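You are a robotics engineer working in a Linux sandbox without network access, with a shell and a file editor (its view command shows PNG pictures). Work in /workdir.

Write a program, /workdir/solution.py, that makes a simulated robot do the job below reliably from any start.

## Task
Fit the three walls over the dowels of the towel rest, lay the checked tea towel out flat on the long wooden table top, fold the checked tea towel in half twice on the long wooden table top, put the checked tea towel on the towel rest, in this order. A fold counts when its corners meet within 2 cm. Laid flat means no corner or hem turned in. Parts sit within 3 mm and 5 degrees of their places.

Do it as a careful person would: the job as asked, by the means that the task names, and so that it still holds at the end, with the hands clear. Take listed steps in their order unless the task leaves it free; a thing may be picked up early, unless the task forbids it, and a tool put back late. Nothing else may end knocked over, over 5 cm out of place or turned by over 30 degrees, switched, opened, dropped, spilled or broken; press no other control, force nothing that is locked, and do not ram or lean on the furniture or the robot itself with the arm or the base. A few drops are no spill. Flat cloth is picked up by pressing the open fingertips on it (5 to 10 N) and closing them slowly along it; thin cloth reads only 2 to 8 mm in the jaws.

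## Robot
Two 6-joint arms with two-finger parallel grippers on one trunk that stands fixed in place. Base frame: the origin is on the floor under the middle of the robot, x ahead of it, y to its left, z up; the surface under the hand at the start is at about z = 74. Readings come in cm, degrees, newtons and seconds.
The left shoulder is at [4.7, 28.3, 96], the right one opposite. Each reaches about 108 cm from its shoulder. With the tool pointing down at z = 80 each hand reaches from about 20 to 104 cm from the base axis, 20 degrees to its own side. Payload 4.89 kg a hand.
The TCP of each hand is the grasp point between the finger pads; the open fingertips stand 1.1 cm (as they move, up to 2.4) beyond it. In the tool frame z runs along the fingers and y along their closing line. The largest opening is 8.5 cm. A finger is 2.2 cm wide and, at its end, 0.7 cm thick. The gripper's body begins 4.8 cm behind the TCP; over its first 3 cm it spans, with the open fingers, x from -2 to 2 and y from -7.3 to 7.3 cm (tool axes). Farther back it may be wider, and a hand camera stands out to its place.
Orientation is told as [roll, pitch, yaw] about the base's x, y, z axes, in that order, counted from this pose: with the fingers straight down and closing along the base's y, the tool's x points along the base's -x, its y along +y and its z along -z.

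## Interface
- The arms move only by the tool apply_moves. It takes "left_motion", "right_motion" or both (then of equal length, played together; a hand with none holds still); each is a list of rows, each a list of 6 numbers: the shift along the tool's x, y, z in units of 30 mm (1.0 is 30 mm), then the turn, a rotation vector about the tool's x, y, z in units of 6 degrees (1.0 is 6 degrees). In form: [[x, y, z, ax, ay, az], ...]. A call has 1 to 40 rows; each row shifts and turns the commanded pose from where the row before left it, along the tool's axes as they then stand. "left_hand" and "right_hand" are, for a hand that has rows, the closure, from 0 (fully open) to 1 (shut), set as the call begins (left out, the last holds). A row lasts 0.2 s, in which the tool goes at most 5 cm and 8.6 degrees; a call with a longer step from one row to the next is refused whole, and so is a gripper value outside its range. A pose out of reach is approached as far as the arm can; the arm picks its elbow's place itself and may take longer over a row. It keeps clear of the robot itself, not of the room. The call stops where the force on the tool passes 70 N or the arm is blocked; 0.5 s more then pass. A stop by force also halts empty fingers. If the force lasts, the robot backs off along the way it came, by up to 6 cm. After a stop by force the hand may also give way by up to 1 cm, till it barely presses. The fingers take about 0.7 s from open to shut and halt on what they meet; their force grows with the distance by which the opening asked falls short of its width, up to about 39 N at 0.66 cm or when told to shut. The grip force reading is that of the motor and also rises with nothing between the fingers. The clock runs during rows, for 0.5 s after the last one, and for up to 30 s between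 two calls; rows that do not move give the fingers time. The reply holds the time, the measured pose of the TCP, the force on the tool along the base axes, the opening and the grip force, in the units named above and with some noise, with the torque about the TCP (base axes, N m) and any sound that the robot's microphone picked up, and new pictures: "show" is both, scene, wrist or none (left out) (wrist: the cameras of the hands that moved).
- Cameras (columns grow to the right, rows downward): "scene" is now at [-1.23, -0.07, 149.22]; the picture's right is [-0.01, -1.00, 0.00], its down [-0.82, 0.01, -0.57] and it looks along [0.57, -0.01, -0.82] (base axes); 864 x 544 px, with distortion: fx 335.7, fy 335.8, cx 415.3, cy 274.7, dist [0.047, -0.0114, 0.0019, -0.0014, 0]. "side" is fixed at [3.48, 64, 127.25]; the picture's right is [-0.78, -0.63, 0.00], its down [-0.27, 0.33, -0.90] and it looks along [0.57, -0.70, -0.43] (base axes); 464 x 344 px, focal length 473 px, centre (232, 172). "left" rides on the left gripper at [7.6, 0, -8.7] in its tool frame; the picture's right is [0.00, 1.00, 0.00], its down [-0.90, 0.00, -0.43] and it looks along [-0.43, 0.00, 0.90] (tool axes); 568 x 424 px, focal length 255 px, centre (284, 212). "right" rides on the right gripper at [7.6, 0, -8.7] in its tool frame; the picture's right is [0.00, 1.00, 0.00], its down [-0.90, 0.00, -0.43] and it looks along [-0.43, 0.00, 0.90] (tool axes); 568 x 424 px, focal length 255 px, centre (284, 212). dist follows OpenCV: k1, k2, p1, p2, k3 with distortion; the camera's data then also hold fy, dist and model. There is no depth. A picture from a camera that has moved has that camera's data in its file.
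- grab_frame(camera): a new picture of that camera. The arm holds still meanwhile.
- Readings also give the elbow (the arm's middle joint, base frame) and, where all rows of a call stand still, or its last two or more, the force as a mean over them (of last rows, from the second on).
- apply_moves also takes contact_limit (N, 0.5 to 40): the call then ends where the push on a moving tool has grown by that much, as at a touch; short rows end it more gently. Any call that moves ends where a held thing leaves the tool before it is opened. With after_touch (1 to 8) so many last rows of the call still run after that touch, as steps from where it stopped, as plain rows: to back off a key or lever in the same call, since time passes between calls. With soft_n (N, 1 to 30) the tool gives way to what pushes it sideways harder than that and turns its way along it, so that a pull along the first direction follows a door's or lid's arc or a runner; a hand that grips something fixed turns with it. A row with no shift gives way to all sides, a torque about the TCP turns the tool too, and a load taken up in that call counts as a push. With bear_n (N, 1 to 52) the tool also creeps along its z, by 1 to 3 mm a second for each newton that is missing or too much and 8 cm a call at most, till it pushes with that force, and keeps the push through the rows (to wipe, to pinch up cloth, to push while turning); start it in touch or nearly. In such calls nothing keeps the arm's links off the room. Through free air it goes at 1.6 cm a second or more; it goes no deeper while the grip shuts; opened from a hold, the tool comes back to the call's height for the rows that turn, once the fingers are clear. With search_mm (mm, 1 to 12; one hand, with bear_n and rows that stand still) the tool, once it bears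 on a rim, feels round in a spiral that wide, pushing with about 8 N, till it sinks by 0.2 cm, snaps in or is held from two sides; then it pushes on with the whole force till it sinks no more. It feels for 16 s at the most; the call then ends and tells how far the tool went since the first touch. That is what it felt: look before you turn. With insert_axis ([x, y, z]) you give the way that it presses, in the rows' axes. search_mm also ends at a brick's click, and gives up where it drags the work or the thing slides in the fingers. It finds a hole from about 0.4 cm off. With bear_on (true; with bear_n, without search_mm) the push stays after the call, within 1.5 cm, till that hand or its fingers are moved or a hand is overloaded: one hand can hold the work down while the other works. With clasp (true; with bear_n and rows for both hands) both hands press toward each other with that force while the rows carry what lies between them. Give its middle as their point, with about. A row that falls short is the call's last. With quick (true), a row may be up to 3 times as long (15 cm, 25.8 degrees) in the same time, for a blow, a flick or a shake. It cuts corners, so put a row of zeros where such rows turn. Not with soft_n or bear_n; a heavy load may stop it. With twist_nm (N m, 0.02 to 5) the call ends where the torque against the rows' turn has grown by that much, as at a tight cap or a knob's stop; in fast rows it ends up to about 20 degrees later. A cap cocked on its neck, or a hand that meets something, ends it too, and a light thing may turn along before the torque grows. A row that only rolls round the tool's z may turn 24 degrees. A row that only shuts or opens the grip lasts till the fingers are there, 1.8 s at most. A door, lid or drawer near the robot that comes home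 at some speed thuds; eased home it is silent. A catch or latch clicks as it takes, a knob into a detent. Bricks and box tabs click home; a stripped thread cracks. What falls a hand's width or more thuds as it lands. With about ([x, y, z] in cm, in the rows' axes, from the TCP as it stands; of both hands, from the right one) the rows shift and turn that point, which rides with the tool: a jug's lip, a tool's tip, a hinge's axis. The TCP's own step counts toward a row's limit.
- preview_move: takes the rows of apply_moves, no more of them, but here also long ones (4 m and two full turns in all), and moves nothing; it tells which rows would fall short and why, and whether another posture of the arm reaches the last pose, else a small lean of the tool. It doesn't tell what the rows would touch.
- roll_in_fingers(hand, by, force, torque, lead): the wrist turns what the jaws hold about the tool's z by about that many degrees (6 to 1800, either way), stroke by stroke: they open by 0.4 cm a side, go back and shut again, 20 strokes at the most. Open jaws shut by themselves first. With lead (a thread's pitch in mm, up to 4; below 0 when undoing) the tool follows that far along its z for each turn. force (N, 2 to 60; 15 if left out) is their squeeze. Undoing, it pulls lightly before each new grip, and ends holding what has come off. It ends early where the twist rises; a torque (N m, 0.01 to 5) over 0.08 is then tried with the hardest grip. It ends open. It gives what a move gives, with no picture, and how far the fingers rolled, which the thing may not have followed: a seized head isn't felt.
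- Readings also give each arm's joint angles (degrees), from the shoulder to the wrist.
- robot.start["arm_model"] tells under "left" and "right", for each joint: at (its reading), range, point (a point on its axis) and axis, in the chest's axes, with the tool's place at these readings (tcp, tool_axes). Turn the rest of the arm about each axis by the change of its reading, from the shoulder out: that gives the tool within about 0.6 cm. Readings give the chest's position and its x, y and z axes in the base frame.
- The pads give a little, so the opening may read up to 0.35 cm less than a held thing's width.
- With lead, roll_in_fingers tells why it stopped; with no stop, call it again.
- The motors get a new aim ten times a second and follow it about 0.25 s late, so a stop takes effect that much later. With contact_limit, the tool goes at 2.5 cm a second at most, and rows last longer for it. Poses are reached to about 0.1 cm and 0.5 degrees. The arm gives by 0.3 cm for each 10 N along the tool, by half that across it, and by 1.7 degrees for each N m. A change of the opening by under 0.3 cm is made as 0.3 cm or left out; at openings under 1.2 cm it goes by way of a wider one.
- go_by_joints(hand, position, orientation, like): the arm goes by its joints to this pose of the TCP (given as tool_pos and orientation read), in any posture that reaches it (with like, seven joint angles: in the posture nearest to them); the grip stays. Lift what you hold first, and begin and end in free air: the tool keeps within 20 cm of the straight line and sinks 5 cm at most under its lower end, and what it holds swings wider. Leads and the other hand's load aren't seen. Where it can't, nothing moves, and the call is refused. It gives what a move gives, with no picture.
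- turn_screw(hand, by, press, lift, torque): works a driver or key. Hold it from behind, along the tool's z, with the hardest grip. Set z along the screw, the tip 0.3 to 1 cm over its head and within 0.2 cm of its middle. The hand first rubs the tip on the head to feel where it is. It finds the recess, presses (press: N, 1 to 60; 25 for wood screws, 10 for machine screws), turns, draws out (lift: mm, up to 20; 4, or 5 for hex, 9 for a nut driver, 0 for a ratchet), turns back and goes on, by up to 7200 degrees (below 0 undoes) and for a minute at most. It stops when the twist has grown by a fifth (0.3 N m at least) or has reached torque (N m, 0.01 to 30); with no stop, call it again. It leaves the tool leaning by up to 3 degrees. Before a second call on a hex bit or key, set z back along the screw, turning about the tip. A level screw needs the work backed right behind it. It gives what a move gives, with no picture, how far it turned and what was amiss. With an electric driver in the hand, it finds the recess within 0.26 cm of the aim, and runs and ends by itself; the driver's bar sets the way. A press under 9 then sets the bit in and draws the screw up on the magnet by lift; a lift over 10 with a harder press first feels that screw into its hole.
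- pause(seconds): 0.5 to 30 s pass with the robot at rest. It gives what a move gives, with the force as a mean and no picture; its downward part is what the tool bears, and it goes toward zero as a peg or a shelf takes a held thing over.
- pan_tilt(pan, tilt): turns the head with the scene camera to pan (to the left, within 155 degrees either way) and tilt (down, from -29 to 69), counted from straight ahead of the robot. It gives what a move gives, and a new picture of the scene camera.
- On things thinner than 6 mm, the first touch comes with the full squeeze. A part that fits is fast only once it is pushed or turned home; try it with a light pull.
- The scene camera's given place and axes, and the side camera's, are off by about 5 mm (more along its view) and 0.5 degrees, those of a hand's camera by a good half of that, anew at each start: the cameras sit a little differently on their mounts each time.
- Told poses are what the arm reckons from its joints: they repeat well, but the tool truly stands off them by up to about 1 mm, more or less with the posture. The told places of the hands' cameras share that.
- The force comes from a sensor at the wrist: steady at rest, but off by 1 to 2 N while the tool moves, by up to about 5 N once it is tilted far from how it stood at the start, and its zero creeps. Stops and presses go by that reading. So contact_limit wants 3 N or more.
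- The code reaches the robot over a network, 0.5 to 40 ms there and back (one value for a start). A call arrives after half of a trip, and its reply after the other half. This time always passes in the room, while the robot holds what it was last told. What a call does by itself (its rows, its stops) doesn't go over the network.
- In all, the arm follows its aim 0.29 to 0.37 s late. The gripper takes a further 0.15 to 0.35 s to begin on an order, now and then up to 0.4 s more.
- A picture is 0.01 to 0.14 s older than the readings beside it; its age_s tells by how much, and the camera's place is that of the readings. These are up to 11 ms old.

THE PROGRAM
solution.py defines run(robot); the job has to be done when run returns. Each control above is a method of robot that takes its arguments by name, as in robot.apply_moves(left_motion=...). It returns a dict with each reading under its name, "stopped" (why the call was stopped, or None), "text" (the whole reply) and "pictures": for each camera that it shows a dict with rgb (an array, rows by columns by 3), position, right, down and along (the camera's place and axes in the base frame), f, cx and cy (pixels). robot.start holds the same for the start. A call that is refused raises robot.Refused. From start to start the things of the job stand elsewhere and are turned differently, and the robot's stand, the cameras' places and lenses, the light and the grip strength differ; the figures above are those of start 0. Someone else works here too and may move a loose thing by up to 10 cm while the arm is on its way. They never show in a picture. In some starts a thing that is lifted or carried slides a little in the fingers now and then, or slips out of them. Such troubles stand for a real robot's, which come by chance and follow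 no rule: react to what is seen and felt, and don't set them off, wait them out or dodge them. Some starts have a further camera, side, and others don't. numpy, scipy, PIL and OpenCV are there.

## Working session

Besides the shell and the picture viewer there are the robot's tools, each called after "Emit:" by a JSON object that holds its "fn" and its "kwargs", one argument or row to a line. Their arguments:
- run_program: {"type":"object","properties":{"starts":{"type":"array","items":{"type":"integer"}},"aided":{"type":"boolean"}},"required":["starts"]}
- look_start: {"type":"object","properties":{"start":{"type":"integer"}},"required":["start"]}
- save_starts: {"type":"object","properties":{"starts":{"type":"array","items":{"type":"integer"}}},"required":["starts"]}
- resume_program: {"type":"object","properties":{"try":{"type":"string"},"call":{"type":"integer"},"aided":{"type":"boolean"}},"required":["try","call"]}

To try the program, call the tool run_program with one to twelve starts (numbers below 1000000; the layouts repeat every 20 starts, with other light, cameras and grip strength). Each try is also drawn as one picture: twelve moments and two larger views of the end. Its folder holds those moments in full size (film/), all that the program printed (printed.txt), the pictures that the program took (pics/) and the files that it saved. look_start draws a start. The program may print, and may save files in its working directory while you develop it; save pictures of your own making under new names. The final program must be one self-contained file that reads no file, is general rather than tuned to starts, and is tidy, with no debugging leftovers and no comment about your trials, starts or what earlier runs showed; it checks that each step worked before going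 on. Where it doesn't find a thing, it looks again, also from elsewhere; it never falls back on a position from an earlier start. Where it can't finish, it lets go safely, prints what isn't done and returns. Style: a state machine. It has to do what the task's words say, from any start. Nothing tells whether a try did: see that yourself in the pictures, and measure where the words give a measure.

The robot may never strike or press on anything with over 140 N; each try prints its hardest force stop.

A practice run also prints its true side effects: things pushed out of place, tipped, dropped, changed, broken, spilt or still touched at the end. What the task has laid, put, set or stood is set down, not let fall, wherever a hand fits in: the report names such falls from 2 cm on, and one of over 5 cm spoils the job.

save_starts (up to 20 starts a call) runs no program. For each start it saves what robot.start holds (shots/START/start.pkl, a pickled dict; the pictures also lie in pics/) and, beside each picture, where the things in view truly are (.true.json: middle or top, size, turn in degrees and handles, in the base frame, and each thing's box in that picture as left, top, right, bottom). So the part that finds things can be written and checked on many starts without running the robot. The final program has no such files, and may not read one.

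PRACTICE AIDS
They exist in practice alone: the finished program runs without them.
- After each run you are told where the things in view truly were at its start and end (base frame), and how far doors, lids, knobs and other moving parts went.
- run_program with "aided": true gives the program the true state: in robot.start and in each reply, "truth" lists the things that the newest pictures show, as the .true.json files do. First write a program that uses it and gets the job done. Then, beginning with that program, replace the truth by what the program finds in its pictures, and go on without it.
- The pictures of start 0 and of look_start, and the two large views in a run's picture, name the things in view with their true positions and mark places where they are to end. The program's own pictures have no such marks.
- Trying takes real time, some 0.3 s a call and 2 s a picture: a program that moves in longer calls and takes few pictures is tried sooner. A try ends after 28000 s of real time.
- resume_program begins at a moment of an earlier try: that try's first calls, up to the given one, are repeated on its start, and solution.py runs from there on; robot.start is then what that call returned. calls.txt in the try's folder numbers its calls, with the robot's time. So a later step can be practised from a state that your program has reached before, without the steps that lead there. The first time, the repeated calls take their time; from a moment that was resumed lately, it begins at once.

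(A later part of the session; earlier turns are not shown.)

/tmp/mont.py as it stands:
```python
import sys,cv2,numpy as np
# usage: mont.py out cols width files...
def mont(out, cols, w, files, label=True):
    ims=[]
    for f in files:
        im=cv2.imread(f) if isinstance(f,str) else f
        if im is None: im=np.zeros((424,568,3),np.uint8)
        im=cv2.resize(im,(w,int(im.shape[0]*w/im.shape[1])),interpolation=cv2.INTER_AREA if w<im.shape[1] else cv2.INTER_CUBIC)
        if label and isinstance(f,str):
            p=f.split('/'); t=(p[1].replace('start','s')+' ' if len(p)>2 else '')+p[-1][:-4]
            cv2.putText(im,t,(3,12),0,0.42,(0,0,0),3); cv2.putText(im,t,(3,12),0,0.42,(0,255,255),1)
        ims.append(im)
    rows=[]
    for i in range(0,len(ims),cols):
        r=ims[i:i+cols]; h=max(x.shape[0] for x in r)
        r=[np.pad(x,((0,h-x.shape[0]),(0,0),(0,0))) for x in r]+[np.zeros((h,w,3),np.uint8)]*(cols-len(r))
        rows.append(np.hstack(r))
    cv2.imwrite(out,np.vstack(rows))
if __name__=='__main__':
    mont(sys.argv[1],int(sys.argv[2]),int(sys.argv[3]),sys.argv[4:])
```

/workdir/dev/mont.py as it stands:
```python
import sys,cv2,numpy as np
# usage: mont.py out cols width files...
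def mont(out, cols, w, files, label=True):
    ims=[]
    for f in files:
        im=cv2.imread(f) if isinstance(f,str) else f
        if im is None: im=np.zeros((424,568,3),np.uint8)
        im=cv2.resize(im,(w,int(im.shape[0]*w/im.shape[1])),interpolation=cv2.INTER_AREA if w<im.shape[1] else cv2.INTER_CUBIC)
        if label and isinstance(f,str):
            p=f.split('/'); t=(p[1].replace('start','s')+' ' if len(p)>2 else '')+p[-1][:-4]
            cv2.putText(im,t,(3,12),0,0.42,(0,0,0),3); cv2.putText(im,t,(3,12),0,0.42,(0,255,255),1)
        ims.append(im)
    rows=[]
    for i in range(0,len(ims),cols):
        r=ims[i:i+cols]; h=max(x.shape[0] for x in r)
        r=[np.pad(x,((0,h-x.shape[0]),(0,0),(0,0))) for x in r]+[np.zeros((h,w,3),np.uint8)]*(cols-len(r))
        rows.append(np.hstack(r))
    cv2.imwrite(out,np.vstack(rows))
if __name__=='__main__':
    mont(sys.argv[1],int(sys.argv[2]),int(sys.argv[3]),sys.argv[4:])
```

```bash
cd /workdir; cat dev/devtools.py dev/cx.py dev/c3.py dev/c4.py dev/c5.py dev/c6.py
```

```text
import time as _time, pickle as _pickle
np.set_printoptions(precision=2, suppress=True, linewidth=220)
_LOG = open("log.txt", "w")
_T0 = _time.time()
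_STATE = {"calls": 0, "t": 0.0}
def note(*a):
    print("[%4.0f|%5.1f]" % (_time.time() - _T0, _STATE["t"]), *[("%.2f" % x if isinstance(x, float) else x) for x in a], file=_LOG); _LOG.flush()
_TR = open("trace.txt", "w")
def trace(rig, control, arguments):
    n = rig.now; _STATE["t"] = n["time"]
    hs = [h for h in HANDS if h + "_motion" in arguments]
    o = {k: v for k, v in arguments.items() if not k.endswith("motion")}
    print("%.1f" % n["time"], control, [len(arguments[h + "_motion"]) for h in hs], o, *["%s %s F%s w%.2f g%.0f" % (h[0], rig.pose(h), rig.force(h), rig.opening(h), n[h + "_grasp_force"]) for h in hs], n["stopped"] or "", n.get("sound", ""), file=_TR); _TR.flush()
    extra = [l for l in n["text"].split("\n") if not l.startswith(("time", "left", "right", "chest", "head"))]
    if extra: print("     ", extra, file=_TR)
def truth_of(rig, name="checked tea towel", camera="scene", key=None):
    r = rig.robot.grab_frame(camera=camera)
    t = [t for t in r.get("truth", []) if t["name"] == name and (key is None or key in t)]
    return t[0] if t else None
def corners_of(rig, tag, camera="scene"):
    t = truth_of(rig, camera=camera)
    if t is None and camera == "scene":
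        t = truth_of(rig, camera="left")
    if t is None:
        note(tag, "no truth"); return None
    note(tag, t["own_corners"], t["lies_open"], t.get("top_z"))
    return np.array(t["own_corners"])

def patch_start(robot):
    if "left_tool_pos" not in robot.start:
        robot.start.update({k: v for k, v in robot.pause(seconds=0.5).items() if k not in robot.start})
    if "arm_model" not in robot.start:
        robot.start["arm_model"] = {"left": {"point": [[6, 42, 0]]}, "right": {"point": [[6, -42, 0]]}}
def touch(rig, hands, press):
    for h in hands:
        for _ in range(4):
            if rig.force(h)[2] > 0.6 * press: break
            rig.hold([h], 4, bear_n=press)

EXIT = {}
def pinch(rig, spots, opening=4.0, press=7, lift=2):
    over = {}
    for h, (p, e) in spots.items():
        yaw = wrap(e, 180, rig.azimuth(h, p) - (45 if h == "right" else -10))
        EXIT[h] = e - yaw
        over[h] = rig.within_reach(h, pose_at(p, TABLE + 8, yaw))
    routes = {}
    for h in spots:
        here = rig.pose(h); lvl = max(here[2], over[h][2])
        routes[h] = [raised(here, lvl - here[2]), raised(over[h], lvl - over[h][2]), over[h], raised(over[h], -5.3)]
    rig.go(routes, speed=[22, 22, 22, 12], **jaws(spots, opening))
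    touch(rig, spots, press)
    t0 = rig.now["time"]
    rig.hold(list(spots), 2, bear_n=press, **jaws(spots, 0))
    f = [(rig.opening(h), rig.now[h + "_grasp_force"]) for h in spots]
    t1 = rig.now["time"]
    rig.move({h: raised(rig.pose(h), lift) for h in spots}, speed=10, **jaws(spots, 0))
    note("pinched", list(spots), "dt", t1 - t0, f, [(rig.opening(h), rig.now[h + "_grasp_force"]) for h in spots])
    return [h for h in spots if rig.opening(h) < 0.12]

def take(rig, which, bisector=None, inset=2.0):
    todo = list(which)
    for n in range(3):
        K = corners_of(rig, "   take")
        ds = {h: (bisector or bis)(K, which[h]) for h in todo}
        todo = pinch(rig, {h: (K[which[h], :2] + (inset + 0.4 * n) * ds[h], bearing(ds[h])) for h in todo}, opening=4 + 0.8 * n)
        if not todo: return
        rig.hold(todo, **jaws(todo, 4))
    raise Setback("no grip")

def P(rig, h, xy, z, e):
    yaw = wrap(e - EXIT[h], 360, rig.azimuth(h, xy))
    return rig.within_reach(h, pose_at(xy, z, yaw))

def stretch(rig, first, limit=3):
    l, r = rig.pose("left"), rig.pose("right")
    u = np.r_[unit(l[:3] - r[:3]), 0, 0, 0]
    st = rig.move({"left": l + first * u / 2, "right": r - first * u / 2}, speed=2.0, contact_limit=limit)
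    d = np.linalg.norm(rig.pose("left")[:3] - rig.pose("right")[:3])
    note("stretched", d, rig.force("left"), rig.force("right"), rig.opening("left"), rig.opening("right"), (st or "")[:70])
    return d

def bis(K, a): return unit(sum(unit(K[(a + j) % 4] - K[a])[:2] for j in (1, 3)))
def run(robot):
    patch_start(robot)
    try:
        main(Rig(robot), robot)
    except Setback as e:
        note("SETBACK", e); print(e)
def main(rig, robot):
    T = robot.start["truth"]
    top = [t for t in T if t["name"] == "long wooden table top"][0]["top"]
    rest = [t for t in T if t["name"] == "towel rest" and "centre" in t][0]["centre"]
    tw = [t for t in T if t["name"] == "checked tea towel"][0]
    edge = top[0] - 34
    ym = (rest[1] + 17 + top[1] + 52) / 2
    xm = max(edge + 20, 45)
    note("edge", edge, "ym", ym, "xm", xm)
    c = np.array(tw["centre"][:2])
    k = max(np.array(tw["own_corners"])[:, :2], key=lambda p: np.linalg.norm(p - c))
    d = unit(c - k)
    rig.go({"left": pose_at((50, 30), 105), "right": pose_at((45, -30), 105)})
    L = lambda xy, z, e: P(rig, "left", xy, z, e)
    R = lambda xy, z, e: P(rig, "right", xy, z, e)
    pinch(rig, {"left": (k + 2.0 * d, bearing(d))})
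    y = rig.pose("left")[3]
    rig.go({"left": [pose_at((xm, ym - 14), 133, y), pose_at((xm, ym - 14), 127, y), pose_at((xm, ym + 20), 102, y), pose_at((xm, ym + 19), 79, y)]}, speed=[22, 15, 15, 22])
    rig.hold(["left"], **jaws(["left"], 5))
    rig.go({"left": pose_at((xm, ym + 20), 102, y)})
    K = corners_of(rig, "drag"); rig.look("left")
    a = int(np.argmin(K[:, 1] + 2 * K[:, 2]))
    take(rig, {"left": a})
    y = rig.pose("left")[3]
    rig.go({"left": [pose_at((xm, ym), 100, y), L((xm, ym - 16), 134, -90), L((xm, ym - 16), 129, -90), L((xm, ym + 22), 101, -90)]}, speed=[22, 22, 15, 15])
    cc = (a + 2) % 4
    take(rig, {"right": cc})
    x0 = max(edge + 6, 35)
    rig.go({"left": [L((xm, ym + 22), 108, -90), L((x0, ym + 23), 106, -90)], "right": [R((xm, ym - 20), 108, 90), R((x0, ym - 23), 106, 90)]}, speed=18)
    half = stretch(rig, 10) / 2 - 1.5
    K = corners_of(rig, "diag")
    rig.go({"left": [L((x0, ym + half), 101, -90), L((x0 + 28, ym + half), 85, -90)], "right": [R((x0, ym - half), 101, 90), R((x0 + 28, ym - half), 85, 90)]}, speed=15)
    K = corners_of(rig, "diag laid"); rig.look("left"); rig.look("right")
    b = min(((a + 1) % 4, (a + 3) % 4), key=lambda i: K[i, 0])
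    long_of_a = (a ^ 1) if np.linalg.norm(K[0] - K[1]) > 0 and LONG01 else (3 - a)
    h = "right" if b == long_of_a else "left"
    s = 1 if h == "left" else -1
    rig.go({h: P(rig, h, (x0 + 30, ym + s * (half - 7)), 78, -90 * s)})
    rig.hold([h], **jaws([h], 4))
    rig.go({h: raised(rig.pose(h), 12)})
    take(rig, {h: b})
    rig.go({"left": [L((x0 + 15, ym + 18), 100, -90), L((x0, ym + 18), 112, -90)], "right": [R((x0 + 15, ym - 18), 100, 90), R((x0, ym - 18), 112, 90)]}, speed=18)
    half = stretch(rig, 14) / 2 - 0.8
    K = corners_of(rig, "edge")
    rig.go({"left": [L((x0 - 2, ym + half), 108, -110), L((x0 + 30, ym + half), 78.5, -135), L((x0 + 32, ym + half), 76.8, -135)], "right": [R((x0 - 2, ym - half), 108, 110), R((x0 + 30, ym - half), 78.5, 135), R((x0 + 32, ym - half), 76.8, 135)]}, speed=[15, 15, 8])
    K = corners_of(rig, "laid")
    rig.hold(HANDS, **jaws(HANDS, 5))
    rig.go({h: raised(rig.pose(h), 12) for h in HANDS})
    rig.look("left"); rig.look("right")
    rig.go({"left": pose_at((40, 55), 112, rig.pose("left")[3]), "right": pose_at((45, -30), 112, rig.pose("right")[3])})
    K = corners_of(rig, "flat")
LONG01 = True
def pics(rig, tag):
    rig.go({h: raised(rig.pose(h), 12) for h in HANDS})
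    rig.look("left"); rig.look("right")
    rig.go({"left": pose_at((40, 58), 108, rig.pose("left")[3]), "right": pose_at((45, -20), 108, rig.pose("right")[3])})
    return corners_of(rig, tag)

def main(rig, robot):
    edge, ym = 30, 29
    L = lambda xy, z, e: P(rig, "left", xy, z, e)
    R = lambda xy, z, e: P(rig, "right", xy, z, e)
    K = corners_of(rig, "start")
    near = np.argsort(K[:, 0])[:2]; r, l = sorted(near, key=lambda i: K[i, 1])
    take(rig, {"left": l, "right": r}, inset=1.5)
    half = 20
    x1 = edge + 38
    rig.go({"left": [L((x1 - 8, ym + half), 104, -45), L((x1, ym + half), 110, -60)], "right": [R((x1 - 8, ym - half), 104, 45), R((x1, ym - half), 110, 60)]}, speed=18)
    half = stretch(rig, 8) / 2 - 0.5
    corners_of(rig, "hanging")
    rig.go({"left": [L((x1, ym + half), 106, -45), L((edge + 10, ym + half), 79, -45), L((edge + 6, ym + half), 76.7, -45)],
            "right": [R((x1, ym - half), 106, 45), R((edge + 10, ym - half), 79, 45), R((edge + 6, ym - half), 76.7, 45)]}, speed=[15, 15, 8])
    corners_of(rig, "laid")
    rig.hold(HANDS, **jaws(HANDS, 5))
    K = pics(rig, "flat")
def pics(rig, tag, hands=HANDS):
    rig.go({h: raised(rig.pose(h), 12) for h in hands})
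    for h in hands: rig.look(h)
    rig.go({"left": pose_at((50, 58), 108, rig.pose("left")[3]), "right": pose_at((45, -20), 108, rig.pose("right")[3])})
    return corners_of(rig, tag)

def main(rig, robot):
    edge, ym = 30, 29
    K = K0 = corners_of(rig, "start")
    far = np.argsort(K[:, 0])[2:]; r, l = sorted(far, key=lambda i: K[i, 1])
    take(rig, {"left": l, "right": r}, inset=1.5)
    routes = {}
    for h, i in (("left", l), ("right", r)):
        j = 3 - i; s = 1 if h == "right" else -1
        a = rig.pose(h)[:2]; b = K0[j, :2] + 1.5 * bis(K0, j)
        routes[h] = [P(rig, h, (a + b) / 2 + (a - b) / 2 * np.cos(t), 77.0 + 11.5 * np.sin(t), s * (135 - 90 * t / np.pi)) for t in np.linspace(0, np.pi, 11)[1:]]
    rig.go(routes, speed=12)
    corners_of(rig, "laid"); rig.look("left"); rig.look("right")
    rig.hold(HANDS, **jaws(HANDS, 5))
    K = pics(rig, "fold1")
def slow_pinch(rig, h, p, yaw, opening, steps, press=7):
    over = rig.within_reach(h, pose_at(p, TABLE + 9, yaw))
    here = rig.pose(h); lvl = max(here[2], over[2])
    rig.go({h: [raised(here, lvl - here[2]), raised(over, lvl - over[2]), over, raised(over, -5.5)]}, speed=[22, 22, 22, 12], **jaws([h], opening))
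    touch(rig, [h], press)
    t0 = rig.now["time"]; z = rig.pose(h)[2]
    for w in steps:
        rig.hold([h], 1, bear_n=press, **jaws([h], w))
    rig.look(h)
    rig.move({h: raised(rig.pose(h), 2)}, speed=10, **jaws([h], 0))
    note("pinched", h, "z", z, "dt", rig.now["time"] - t0, rig.opening(h), rig.now[h + "_grasp_force"])

def main(rig, robot):
    rig.yaw = {"left": 130, "right": 220}; rig.now = robot.pause(seconds=0.5)
    rig.go({"left": [pose_at((45, 50), 100, 45)] * 2, "right": [pose_at((40, 8), 95, 60), pose_at((45, -30), 108, 0)]})
    K = corners_of(rig, "start")
    mid = K[:, :2].mean(0) + [6.5, 0]
    slow_pinch(rig, "left", mid, 0, 5.0, (3.7, 2.5, 1.3, 0))
    corners_of(rig, "gripped")
    rig.go({"left": [pose_at(mid, 103, 0), pose_at(mid + [6, -8], 102, 0)]}, speed=12)
    rig.hold(["left"], 4)
    corners_of(rig, "hanging")
    a = mid + [6, -8]
    rig.go({"left": [pose_at(a, 99.5, 0), pose_at(a + [0, 22], 79.5, 0), pose_at(a + [0, 24], 77.5, 0)]}, speed=10)
    corners_of(rig, "laid")
    rig.hold(["left"], **jaws(["left"], 4))
    rig.go({"left": pose_at(a + [0, 24], 90, 0)})
    rig.go({"left": pose_at(a + [3, 12], 98, 0)}, **jaws(["left"], 8.5))
    rig.look("left")
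    rig.go({"left": pose_at((50, 58), 108, 0)})
    corners_of(rig, "fold2")
```

```bash
cd /workdir; cat dev/wallvis.py dev/walls.py dev/w1.py; cat dev/last.py
```

```text
# ---------------------------------------------------------------- finding the rest and its walls

PLATE_SIZE = np.array([31.4, 24.0])
PLATE_TOP = TABLE + 1.2
DOWEL_TOP = TABLE + 3.0
WALL_HEIGHT = 3.6
WALL_THICKNESS = 1.6
HOLE_RADIUS = 0.45
DOWEL_RADIUS = 0.38
HOLE_SPAN = {"long": 23.0, "short": 14.0}
WALL_OVERHANG = 4.0
# Each wall's dowels in the rest's frame, whose y points from the open side to the long wall.
SEATS = (("long", np.array([[-11.5, 11.1], [11.5, 11.1]])),
         ("short", np.array([[-14.8, -7.9], [-14.8, 6.1]])),
         ("short", np.array([[14.8, -7.9], [14.8, 6.1]])))
DOWELS = np.vstack([dowels for _, dowels in SEATS])


def dark_wood(plan, table):
    red, yellow, bright = tints(plan.rgb)
    red, yellow = red - table[0], yellow - table[1]
    return (plan.seen & (red > 0.04) & (red < 0.5) & (red - 0.4 * yellow > 0.075) & (yellow > -0.2)
            & (bright > 3.0))


def ring_response(plan, radius):
    """At each cell, how steadily the picture darkens outward across a circle of that radius (-1 to 1)."""
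    bright = tints(plan.rgb, 0.04 / plan.step)[2]
    slopes = [cv2.Sobel(bright, cv2.CV_32F, 1 - i, i, scale=0.125 / plan.step) for i in range(2)]
    size = np.hypot(*slopes) + 0.6
    reach = int((radius + 0.2) / plan.step) + 1
    offsets = np.meshgrid(*[np.arange(-reach, reach + 1) * plan.step] * 2)
    distance = np.hypot(*offsets) + 1e-6
    ring = np.exp(-0.5 * ((distance - radius) / max(0.05, 0.6 * plan.step)) ** 2)
    return -sum(cv2.filter2D(slope / size, -1, (ring / ring.sum() * offset / distance).astype(np.float32))
                for slope, offset in zip(slopes, offsets)) * plan.seen


def find_disc(view, near, z, radius, sign, within):
    """The middle of a pale (sign 1) or dark (sign -1) disc on the level z near a place, or None."""
    plan = Plan(view, near, 2 * (within + radius + 0.3), 0.025, z)
    response = sign * ring_response(plan, radius)
    rows, columns = np.indices(response.shape)
    response[np.linalg.norm(plan.place(np.dstack([columns, rows])) - near, axis=-1) > within] = -1
    row, column = np.unravel_index(response.argmax(), response.shape)
    place = plan.place([column, row])
    if response[row, column] < 0.42 or plan.sample(ndimage.minimum_filter(plan.seen, 41), [place])[0] < 1:
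        return None
    peak = np.maximum(response - 0.9 * response[row, column], 0) * (np.hypot(rows - row, columns - column) < 8)
    return plan.place(ndimage.center_of_mass(peak)[::-1])


def fit_frame(local, found):
    """The frame (x, y, turn) that best carries local points onto found ones, and each point's miss."""
    a, b = local - local.mean(0), found - found.mean(0)
    turn = bearing([np.sum(a * b), np.sum(a[:, 0] * b[:, 1] - a[:, 1] * b[:, 0])])
    frame = np.append(found.mean(0) - placed([0, 0, turn], local.mean(0)), turn)
    return frame, np.linalg.norm(placed(frame, local) - found, axis=1)


def find_pegs(view, frame, fitted, within):
    """Where a view shows the six dowels, or the holes over them where a wall is fitted: index -> point."""
    found = {}
    for index, near in enumerate(placed(frame, DOWELS)):
        z, radius, sign = ((PLATE_TOP + WALL_HEIGHT, HOLE_RADIUS, -1) if index // 2 in fitted
                           else (DOWEL_TOP, DOWEL_RADIUS, 1))
        place = find_disc(view, near, z, radius, sign, within)
        if place is not None:
            found[index] = np.append(place, z)
    return found


def frame_from_pegs(found, tolerance):
    """The rest's frame from the most pegs that agree on it (three at least), and those pegs."""
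    for count in range(len(found), 2, -1):
        for chosen in itertools.combinations(found, count):
            frame, misses = fit_frame(DOWELS[list(chosen)], np.array([found[i][:2] for i in chosen]))
            if misses.max() < tolerance:
                return frame, {i: found[i] for i in chosen}
    return None, {}


def find_plate(view):
    """The rough frame of the rest's plate, which may be half a turn out, or None."""
    plan = Plan(view, (65, -10), (110, 150), 0.3, PLATE_TOP)
    wood = dark_wood(plan, table_tints(plan)).astype(np.float32)
    signed = np.where(plan.seen, 2 * wood - 1, 0).astype(np.float32)
    best = (0.0, None)
    for turn in range(0, 180, 3):
        kernel = np.zeros((161, 161), np.float32)
        for margin, weight in ((2.0, -1.0), (0.0, 1.0)):
            outline = placed([0, 0, turn], (PLATE_SIZE / 2 + margin) * [[1, 1], [-1, 1], [-1, -1], [1, -1]])
            cv2.fillConvexPoly(kernel, np.round(outline / plan.step + 80).astype(np.int32), weight)
        _, score, _, cell = cv2.minMaxLoc(cv2.filter2D(signed, -1, kernel / np.abs(kernel).sum(),
                                                       borderType=cv2.BORDER_CONSTANT))
        if score > best[0]:
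            best = (score, np.append(plan.place(cell), turn))
    return best[1] if best[0] > 0.55 else None


def find_holes(view, z):
    """The holes that a view shows in dark wood on the level z, and that wood."""
    plan = Plan(view, view.on_level([view.middle], z)[0], 100, 0.1, z)
    wood = dark_wood(plan, table_tints(plan))
    response = -ring_response(plan, HOLE_RADIUS)
    peaks = (response == ndimage.maximum_filter(response, 11)) & (response > 0.45)
    holes = plan.place(np.argwhere(peaks)[:, ::-1])
    rims = holes[:, None] + 0.65 * heading(np.arange(0, 360, 30)).T
    bright = tints(plan.rgb)[2]
    dark = plan.sample(bright, rims).min(1) > plan.sample(bright, holes) + 0.25
    return holes[dark & (plan.sample(wood, rims).mean(1) > 0.7)], plan, wood


def find_walls(view):
    """The walls that stand on the table in a view, as (kind, its two holes)."""
    holes, plan, wood = find_holes(view, TABLE + WALL_HEIGHT)
    red, _, bright = tints(plan.rgb)
    matches = []
    for pair in itertools.combinations(range(len(holes)), 2):
        first, second = holes[list(pair)]
        span = np.linalg.norm(second - first)
        kind = min(HOLE_SPAN, key=lambda name: abs(HOLE_SPAN[name] - span))
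        if abs(span / HOLE_SPAN[kind] - 1) > 0.035:
            continue
        axis = unit(second - first)
        along = np.arange(-WALL_OVERHANG + 1, span + WALL_OVERHANG - 1, 0.2)
        top = first + along[(np.abs(along) > 0.9) & (np.abs(along - span) > 0.9), None] * axis
        top = top[plan.sample(plan.seen, top) > 0.99]
        strips = {side: top + side * across(axis) for side in (-1.15, -0.4, 0, 0.4, 1.15)}

        def contrast(a, b):
            return sum(weight * np.abs(plan.sample(tint, strips[a]) - plan.sample(tint, strips[b]))
                       for tint, weight in ((bright, 1), (red, 2)))

        unevenness = np.percentile(contrast(-0.4, 0.4), 85)
        edges = min(np.median(contrast(-1.15, -0.4)), np.median(contrast(1.15, 0.4)))
        if plan.sample(wood, top).mean() > 0.85 and unevenness < 0.25 and edges > 0.07:
            matches.append((unevenness, pair, kind))
    walls, used = [], set()
    for _, pair, kind in sorted(matches):
        if used.isdisjoint(pair):
            used.update(pair)
            walls.append((kind, holes[list(pair)]))
    return walls


def find_held_wall(view, pose, hole_x, top):
    """The held wall's hole under the camera and the wall's direction, or None.

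    hole_x is how far from the grip the hole is expected, top the level of the wall's top face.
    """
    axis = tool_axes(pose)[:2, 0]
    found = [find_disc(view, pose[:2] + (hole_x + shift) * axis, top, HOLE_RADIUS, -1, 0.8) for shift in (0, -1.3, 1.3)]
    hole = next((place for place in found if place is not None), None)
    if hole is None:
        return None
    plan = Plan(view, pose[:2] + 5 * axis, 12, 0.02, top)
    along = np.arange(2.0, 9.0, 0.1)
    sideways = np.arange(-1.2, 1.201, 0.02)
    grid = pose[:2] + along[:, None, None] * axis + sideways[:, None] * across(axis)
    red, _, bright = tints(plan.rgb, 1.5)
    steps = sum(weight * np.abs(np.gradient(plan.sample(tint, grid), axis=1)) for tint, weight in ((bright, 1), (red, 2)))
    best = (0.0, 0.0)
    for turn in np.arange(-1.5, 1.501, 0.03):
        middle = (hole - pose[:2]) @ across(axis) + (along - (hole - pose[:2]) @ axis) * np.radians(turn)
        score = sum(ndimage.map_coordinates(steps, [np.arange(len(along)), (middle + edge + 1.2) / 0.02], order=1).mean()
                    for edge in np.r_[-0.82:-0.77:0.02, 0.78:0.83:0.02])
        best = max(best, (score, turn))
    return hole, bearing(axis) + best[1]


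def calibrate(sightings, frame):
    """The camera's correction and the rest's frame that explain sightings (view, pegs), and what is left."""
    def misses(unknowns):
        fix, pegs = unknowns[:6], placed(unknowns[6:], DOWELS)
        off = [View(view.picture, fix).on_level([view.project(point)], point[2])[0] - pegs[index]
               for view, found in sightings for index, point in found.items()]
        return np.r_[np.ravel(off) / 0.04, fix / 0.6]

    solved = least_squares(misses, np.r_[np.zeros(6), frame], loss="soft_l1", x_scale=0.3)
    return solved.x[:6], solved.x[6:], 0.04 * float(np.percentile(np.abs(solved.fun[:-6]), 85))


# ---------------------------------------------------------------- fitting the walls

GRIP_LEVEL = TABLE + 3.9
CARRY_LEVEL = TABLE + 10.5
TRAVEL_LEVEL = TABLE + 32.0


class Joiner:
    """Finds the towel rest and fits its walls with the right hand."""

    hand = "right"

    def __init__(self, rig):
        self.rig = rig
        self.frame = None
        self.fitted = set()

    def look_from(self, eye, z, yaw, **options):
        """A picture with the hand's camera over the place eye."""
        pose = pose_at(np.asarray(eye) + CAMERA_IN_TOOL[0] * heading(yaw), z, yaw)
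        while self.rig.slack(self.hand, pose) < 0 and np.linalg.norm(pose[:2] - [40, -25]) > 5:
            pose[:2] += unit([40, -25] - pose[:2])
        self.travel(pose, **options)
        return self.rig.look(self.hand)

    def travel(self, pose, **options):
        """Rises, crosses and sinks to a pose."""
        here = self.rig.pose(self.hand)
        level = max(here[2], pose[2])
        route = [raised(here, level - here[2]), raised(pose, level - pose[2]), pose]
        self.rig.go({self.hand: route}, **options)

    def lookouts(self):
        """Pictures from one place after another, to search in."""
        for x, y, yaw in ((38, -24, 0), (55, -24, 0), (22, -24, 0), (45, -5, 0), (45, -42, 0), (55, -45, 90)):
            yield self.look_from((x, y), TABLE + 42, yaw, **jaws([self.hand], FULL_OPENING))

    def read_pegs(self, view, frames, within=1.2, tolerance=0.35):
        """The frame, of those offered, under which a view shows most pegs, made exact; and these pegs."""
        readings = [frame_from_pegs(find_pegs(view, frame, self.fitted, within), tolerance) for frame in frames]
        return max(readings, key=lambda reading: len(reading[1]))

    def find_rest(self):
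        """Finds the plate and which way round it lies."""
        for view in itertools.chain([self.rig.look("scene")], self.lookouts()):
            rough = find_plate(view)
            if rough is None:
                continue
            for back, z in ((14, 26), (8, 33)):
                view = self.look_from(rough[:2] - [back, 0], TABLE + z, 0)
                closer = find_plate(view)
                rough = rough if closer is None else closer
                frame, pegs = self.read_pegs(view, [rough, rough + [0, 0, 180]])
                if len(pegs) >= 5:
                    self.frame = frame
                    return
        raise Setback("the towel rest was not found")

    def calibrate_camera(self):
        """Learns how the hand's camera really sits from the pegs, seen from several sides."""
        sightings = []
        for back, z, yaw in ((12, 36, 0), (12, 17, 0), (12, 20, 90), (12, 32, 90), (12, 30, -90), (12, 19, -90)):
            view = self.look_from(self.frame[:2] - back * heading(yaw) - [3 * abs(yaw) / 90, 0], TABLE + z, yaw)
            sightings.append((view, self.read_pegs(view, [self.frame])[1]))
        if sum(len(pegs) >= 3 for _, pegs in sightings) < 5:
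            raise Setback("the dowels were not seen from all sides")
        fix, frame, left_over = calibrate(sightings, self.frame)
        note("calibrated", fix, frame, left_over, [len(p) for _, p in sightings])  # DEV
        if left_over > 0.15:
            raise Setback("the towel rest did not keep its place while it was measured")
        self.rig.fix[self.hand], self.frame = fix, frame

    def inspect(self):
        """Looks down on the rest, and learns where it lies and which walls sit on it."""
        for back, z in ((11, 24), (6, 30), (15, 30)):
            view = self.look_from(self.frame[:2] - [back, 0], TABLE + z, 0, **jaws([self.hand], FULL_OPENING))
            holes = find_pegs(view, self.frame, range(3), 0.6)
            self.fitted = {seat for seat in range(3) if 2 * seat in holes and 2 * seat + 1 in holes}
            frame, pegs = self.read_pegs(view, [self.frame], tolerance=0.2)
            note("inspect", frame, list(pegs), self.fitted, [np.round(placed(frame, DOWELS[i]) - p[:2], 2) for i, p in pegs.items()])  # DEV
            if len(pegs) == 6:
                self.frame = frame
                return
        raise Setback("the towel rest is not as it was left")

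    def loose(self, walls, kind):
        """Those walls of a kind that do not stand on the rest."""
        inside = lambda point: (np.abs(placed([0, 0, -self.frame[2]], point - self.frame[:2])) < PLATE_SIZE / 2).all()
        return [holes for name, holes in walls if name == kind and not inside(holes.mean(0))]

    def find_wall(self, kind):
        for view in itertools.chain((self.look_from(self.frame[:2] - [back, 0], TABLE + 30, 0) for back in (30,)),
                                    self.lookouts()):
            walls = self.loose(find_walls(view), kind)
            if walls:
                return min(walls, key=lambda holes: np.linalg.norm(holes.mean(0) - self.frame[:2]))
        raise Setback(f"no loose {kind} wall was found")

    def grip_pose(self, holes, z, near_yaw):
        """Where the hand holds a wall so that its camera looks down into one hole."""
        yaw = wrap(bearing(holes[1] - holes[0]), 180, near_yaw)
        off_middle = max(np.linalg.norm(holes[1] - holes[0]) / 2 - 8.3, 0)
        return pose_at(holes.mean(0) - off_middle * heading(yaw), z, yaw)

    def pick_wall(self, kind):
        rig, hand = self.rig, self.hand
        holes = self.find_wall(kind)
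        for _ in range(4):
            self.travel(self.grip_pose(holes, TABLE + 17, -80), **jaws([hand], FULL_OPENING))
            walls = self.loose(find_walls(rig.look(hand)), kind)
            if not walls:
                holes = self.find_wall(kind)
                continue
            aimed, holes = holes, min(walls, key=lambda wall: np.linalg.norm(wall.mean(0) - holes.mean(0)))
            if np.linalg.norm(holes.mean(0) - aimed.mean(0)) < 1.0:
                break
        else:
            raise Setback(f"the {kind} wall could not be made out from close by")
        grip = self.grip_pose(holes, GRIP_LEVEL, -80)
        rig.go({hand: raised(grip, 3.5)}, **jaws([hand], 2.8))
        rig.settle(hand, raised(grip, 3.5))
        if rig.move({hand: grip}, contact_limit=8):
            raise Setback("the fingers met something beside the wall")
        rig.settle(hand, grip)
        rig.hold([hand], **jaws([hand], 0))
        self.top_over_grip = TABLE + WALL_HEIGHT - rig.pose(hand)[2]
        rig.go({hand: raised(grip, CARRY_LEVEL - GRIP_LEVEL)}, speed=12)
        self.check_grip()

    def check_grip(self):
        if not WALL_THICKNESS - 0.5 < self.rig.opening(self.hand) < WALL_THICKNESS + 0.3:
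            raise Setback("the wall is not in the fingers")

    def aim_wall(self, seat):
        """Carries the held wall over the rest and returns the pose at which it is seated."""
        rig, hand = self.rig, self.hand
        kind, dowels = SEATS[seat]
        near_yaw = -80 if kind == "long" else 10
        grip = self.grip_pose(placed(self.frame, dowels), CARRY_LEVEL, near_yaw)
        inward = np.r_[unit(placed([0, 0, self.frame[2]], [0, -1] if kind == "long" else [-dowels[0, 0], 0])), 0, 0, 0, 0]
        rig.go({hand: [grip + 9 * inward, raised(grip + 9 * inward, 9)]}, speed=15)
        self.check_grip()
        frame, pegs = self.read_pegs(rig.look(hand), [self.frame], within=0.6, tolerance=0.12)
        note("aim high", frame, list(pegs), self.frame)  # DEV
        if frame is None:
            raise Setback("the towel rest has moved")
        self.frame = frame
        grip = self.grip_pose(placed(frame, dowels), CARRY_LEVEL, near_yaw)
        rig.go({hand: grip + 3 * inward}, speed=15)
        view, pose = rig.look(hand), rig.pose(hand)
        near, far = sorted(placed(frame, dowels), key=lambda dowel: dowel @ heading(grip[3]))
        held = find_held_wall(view, pose, np.linalg.norm(near - grip[:2]), pose[2] + self.top_over_grip)
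        dowel = find_disc(view, near, DOWEL_TOP, DOWEL_RADIUS, 1, 0.4)
        if held is None or dowel is None:
            raise Setback("the hole and its dowel were not both seen")
        hole, direction = held
        turn = wrap(bearing(near - far) - direction)
        note("aim low", "dowel off", dowel - near, "hole in tool", placed([0, 0, -pose[3]], hole - pose[:2]), "wall dir", wrap(direction - pose[3] - 180), "turn", turn)  # DEV
        return pose_at(dowel - placed([0, 0, turn], hole - pose[:2]), PLATE_TOP + WALL_HEIGHT - self.top_over_grip, pose[3] + turn)

    def seat_wall(self, seated):
        rig, hand = self.rig, self.hand
        over = raised(seated, DOWEL_TOP - PLATE_TOP + 0.5)
        rig.go({hand: [raised(over, CARRY_LEVEL - over[2]), over]}, speed=10)
        rig.settle(hand, over)
        rig.move({hand: raised(seated, -0.3)}, speed=2.5, contact_limit=8)
        note("inserted", rig.pose(hand) - seated, rig.force(hand), rig.now[hand + "_moment"])  # DEV
        if rig.pose(hand)[2] > seated[2] + 1.2:
            rig.hold([hand], 2, bear_n=18, search_mm=3)
            note("searched", rig.pose(hand) - seated, rig.force(hand), rig.now["text"][-300:])  # DEV
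        rig.hold([hand], 6, bear_n=20)
        note("pressed", rig.pose(hand) - seated, rig.force(hand), rig.now[hand + "_moment"])  # DEV
        if rig.pose(hand)[2] > seated[2] + 0.25:
            raise Setback("the wall did not go down over its dowels")
        rig.hold([hand], **jaws([hand], 3.0))
        rig.go({hand: raised(rig.pose(hand), 8)}, speed=12)

    def fit_wall(self, seat):
        self.pick_wall(SEATS[seat][0])
        self.seat_wall(self.aim_wall(seat))
def run(robot):
    rig = Rig(robot)
    rig.go({"left": pose_at((40, 45), 110), "right": pose_at((42, -55), 110)})
    j = Joiner(rig)
    try:
        j.find_rest(); note("rest", j.frame)
        j.calibrate_camera()
        for seat in range(3):
            j.fit_wall(seat)
            j.inspect()
    except Setback as e:
        note("SETBACK", e); print(e)
import sys,glob,cv2,os
sys.path.insert(0,'/workdir/dev')
from mont import mont
d=sys.argv[1] if len(sys.argv)>1 else sorted(glob.glob('runs/*'))[-1]
print(d); print(open(d+'/log.txt').read()[:5000])
f=[x for x in sorted(glob.glob(d+'/pics/*.png')) if '000_' not in x]
n=int(sys.argv[2]) if len(sys.argv)>2 else 8
ims=[cv2.imread(x)[110:380,140:500] if 'scene' in x else x for x in f[-n:]]
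mont('v/a.png',4,440,ims)
```

View /workdir/start0/pics/000_scene.png

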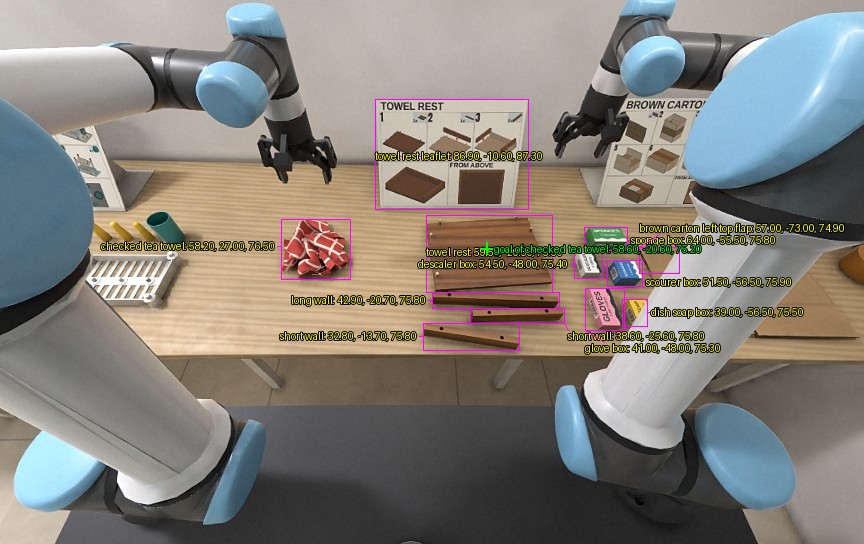

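```bash
cd /workdir; python3 dev/last.py runs/012_start0 8; tail -40 runs/012_start0/trace.txt | cut -c1-260; ls runs/012_start0/pics; cat start0/pics/000_scene.true.json | python3 -c "
import json,sys
for t in json.load(sys.stdin):
    if 'towel' in t['name']: print(t)
"
```

```text
runs/012_start0
[ 135|  0.0] start [[63.0, 5.8, 74.2], [63.7, 50.3, 74.3], [35.1, 50.1, 75.5], [34.4, 6.9, 74.7]] 0.97 75.50
[ 136|  0.0]    take [[63.0, 5.8, 74.2], [63.7, 50.3, 74.3], [35.1, 50.1, 75.5], [34.4, 6.9, 74.7]] 0.97 75.50
[ 168|177.6] pinched ['left', 'right'] dt 5.90 [(0.0, 32.2), (0.24, 6.4)] [(0.0, 31.5), (0.24, 6.2)]
[ 173|179.1]    take [[62.5, 6.1, 77.1], [65.1, 49.5, 74.3], [35.8, 51.1, 74.7], [34.7, 6.6, 74.3]] 0.95 77.10
[ 200|189.2] pinched ['left'] dt 5.90 [(0.24, 9.2)] [(0.24, 9.2)]
[ 267|203.4] laid [[35.9, 8.5, 76.2], [35.1, 50.3, 75.0], [36.1, 52.0, 74.6], [34.8, 8.2, 74.2]] 0.42 77.20
[ 286|207.4] SETBACK the left hand did not get where it was sent

167.9 apply_moves [22, 22] {'left_hand': 0.5294117647058824, 'right_hand': 0.5294117647058824} l [62.61 49.23 76.7  44.8   0.07  0.21] F[ 0.6 -0.2  0.7] w4.00 g0 r [ 61.89   6.71  76.44 -46.5   -0.28   0.15] F[-0.1  0.4  0.1] w3.96 g0  
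169.4 apply_moves [4] {'bear_n': 7} l [62.66 49.25 76.37 44.8   0.    0.14] F[-0.3  0.8  5.1] w4.05 g0  
170.8 apply_moves [4] {'bear_n': 7} r [ 61.92   6.73  76.36 -46.5    0.     0.14] F[-1.9  0.1  7.5] w4.00 g1  
176.7 apply_moves [2, 2] {'bear_n': 7, 'left_hand': 1.0, 'right_hand': 1.0} l [62.65 49.18 76.5  44.7  -0.07  0.07] F[ 1.1 -2.9  7.1] w0.00 g32 r [ 61.97   6.86  76.57 -46.7   -0.08  -0.21] F[1.  4.5 7.2] w0.24 g6  
177.6 apply_moves [1, 1] {'left_hand': 1.0, 'right_hand': 1.0} l [62.59 49.23 78.24 44.7   0.14  0.28] F[-0.1 -0.3 -0.8] w0.00 g32 r [ 61.95   6.71  78.13 -46.7   -0.5   -0.06] F[-0.2 -0.1 -0.5] w0.24 g6  
179.1 apply_moves [1] {'left_hand': 0.5294117647058824} l [62.59 49.22 78.26 44.7   0.14  0.28] F[ 0.3 -0.2 -0.6] w4.00 g0  
181.0 apply_moves [6] {'left_hand': 0.43529411764705883} l [63.74 48.26 76.72 41.9  -0.14  0.01] F[0.5 0.9 0.3] w4.80 g0  
182.5 apply_moves [4] {'bear_n': 7} l [63.71 48.29 76.22 41.9  -0.15 -0.13] F[-0.2  0.2  9.8] w4.84 g1  
188.4 apply_moves [2] {'bear_n': 7, 'left_hand': 1.0} l [63.68 48.19 76.51 41.9  -0.09 -0.35] F[ 0.1 -2.5  7.1] w0.24 g9  
189.2 apply_moves [1] {'left_hand': 1.0} l [63.66 48.21 78.28 41.8  -0.23 -0.34] F[ 0.3 -2.  -0.2] w0.24 g9  
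197.9 apply_moves [40, 40] {} l [ 36.56  49.12  78.99 129.9   -0.21   0.09] F[ 0.7 -2.2  0.8] w0.24 g9 r [ 35.88   7.93  78.89  33.6   21.74 -20.7 ] F[0.5 2.2 0.7] w0.24 g6  
203.4 apply_moves [24, 24] {} l [ 36.28  49.1   77.25 134.6   -0.14   0.28] F[ 0.8 -0.9  3.3] w0.24 g9 r [ 35.46   8.03  76.94 221.49  21.52 -20.76] F[0.4 0.4 0.4] w0.24 g6  
205.2 apply_moves [1, 1] {'left_hand': 0.4117647058823529, 'right_hand': 0.4117647058823529} l [ 36.26  49.13  77.09 134.7    0.     0.28] F[0.5 1.  0.6] w5.04 g0 r [ 35.46   8.03  76.95 221.49  21.52 -20.76] F[0.6 0.6 0.2] w5.04 g0  
206.5 apply_moves [3, 3] {} l [ 36.23  49.09  89.12 134.7    0.     0.14] F[ 0.8  0.  -0.1] w5.04 g0 r [ 35.46   8.03  88.94 221.52  21.6  -20.69] F[ 0.2 -0.5  0.1] w5.04 g0  
207.4 apply_moves [9, 9] {} l [ 37.76  50.07  91.22 134.7   -0.07   0.35] F[ 0.   0.1 -0.2] w5.04 g0 r [ 35.66   7.37  89.45 220.97  20.88 -20.42] F[0.1 0.6 0. ] w5.04 g0  
108_scene.json
108_scene.png
109_scene.json
109_scene.png
110_scene.json
110_scene.png
118_scene.json
118_scene.png
127_scene.json
127_scene.png
128_left.json
128_left.png
129_right.json
129_right.png
132_left.json
132_left.png
133_right.json
133_right.pngcat: start0/pics/000_scene.true.json: No such file or directory
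Traceback (most recent call last):
  File "<string>", line 3, in <module>
    for t in json.load(sys.stdin):
             ~~~~~~~~~^^^^^^^^^^^
json.decoder.JSONDecodeError: Expecting value: line 1 column 1 (char 0)
```

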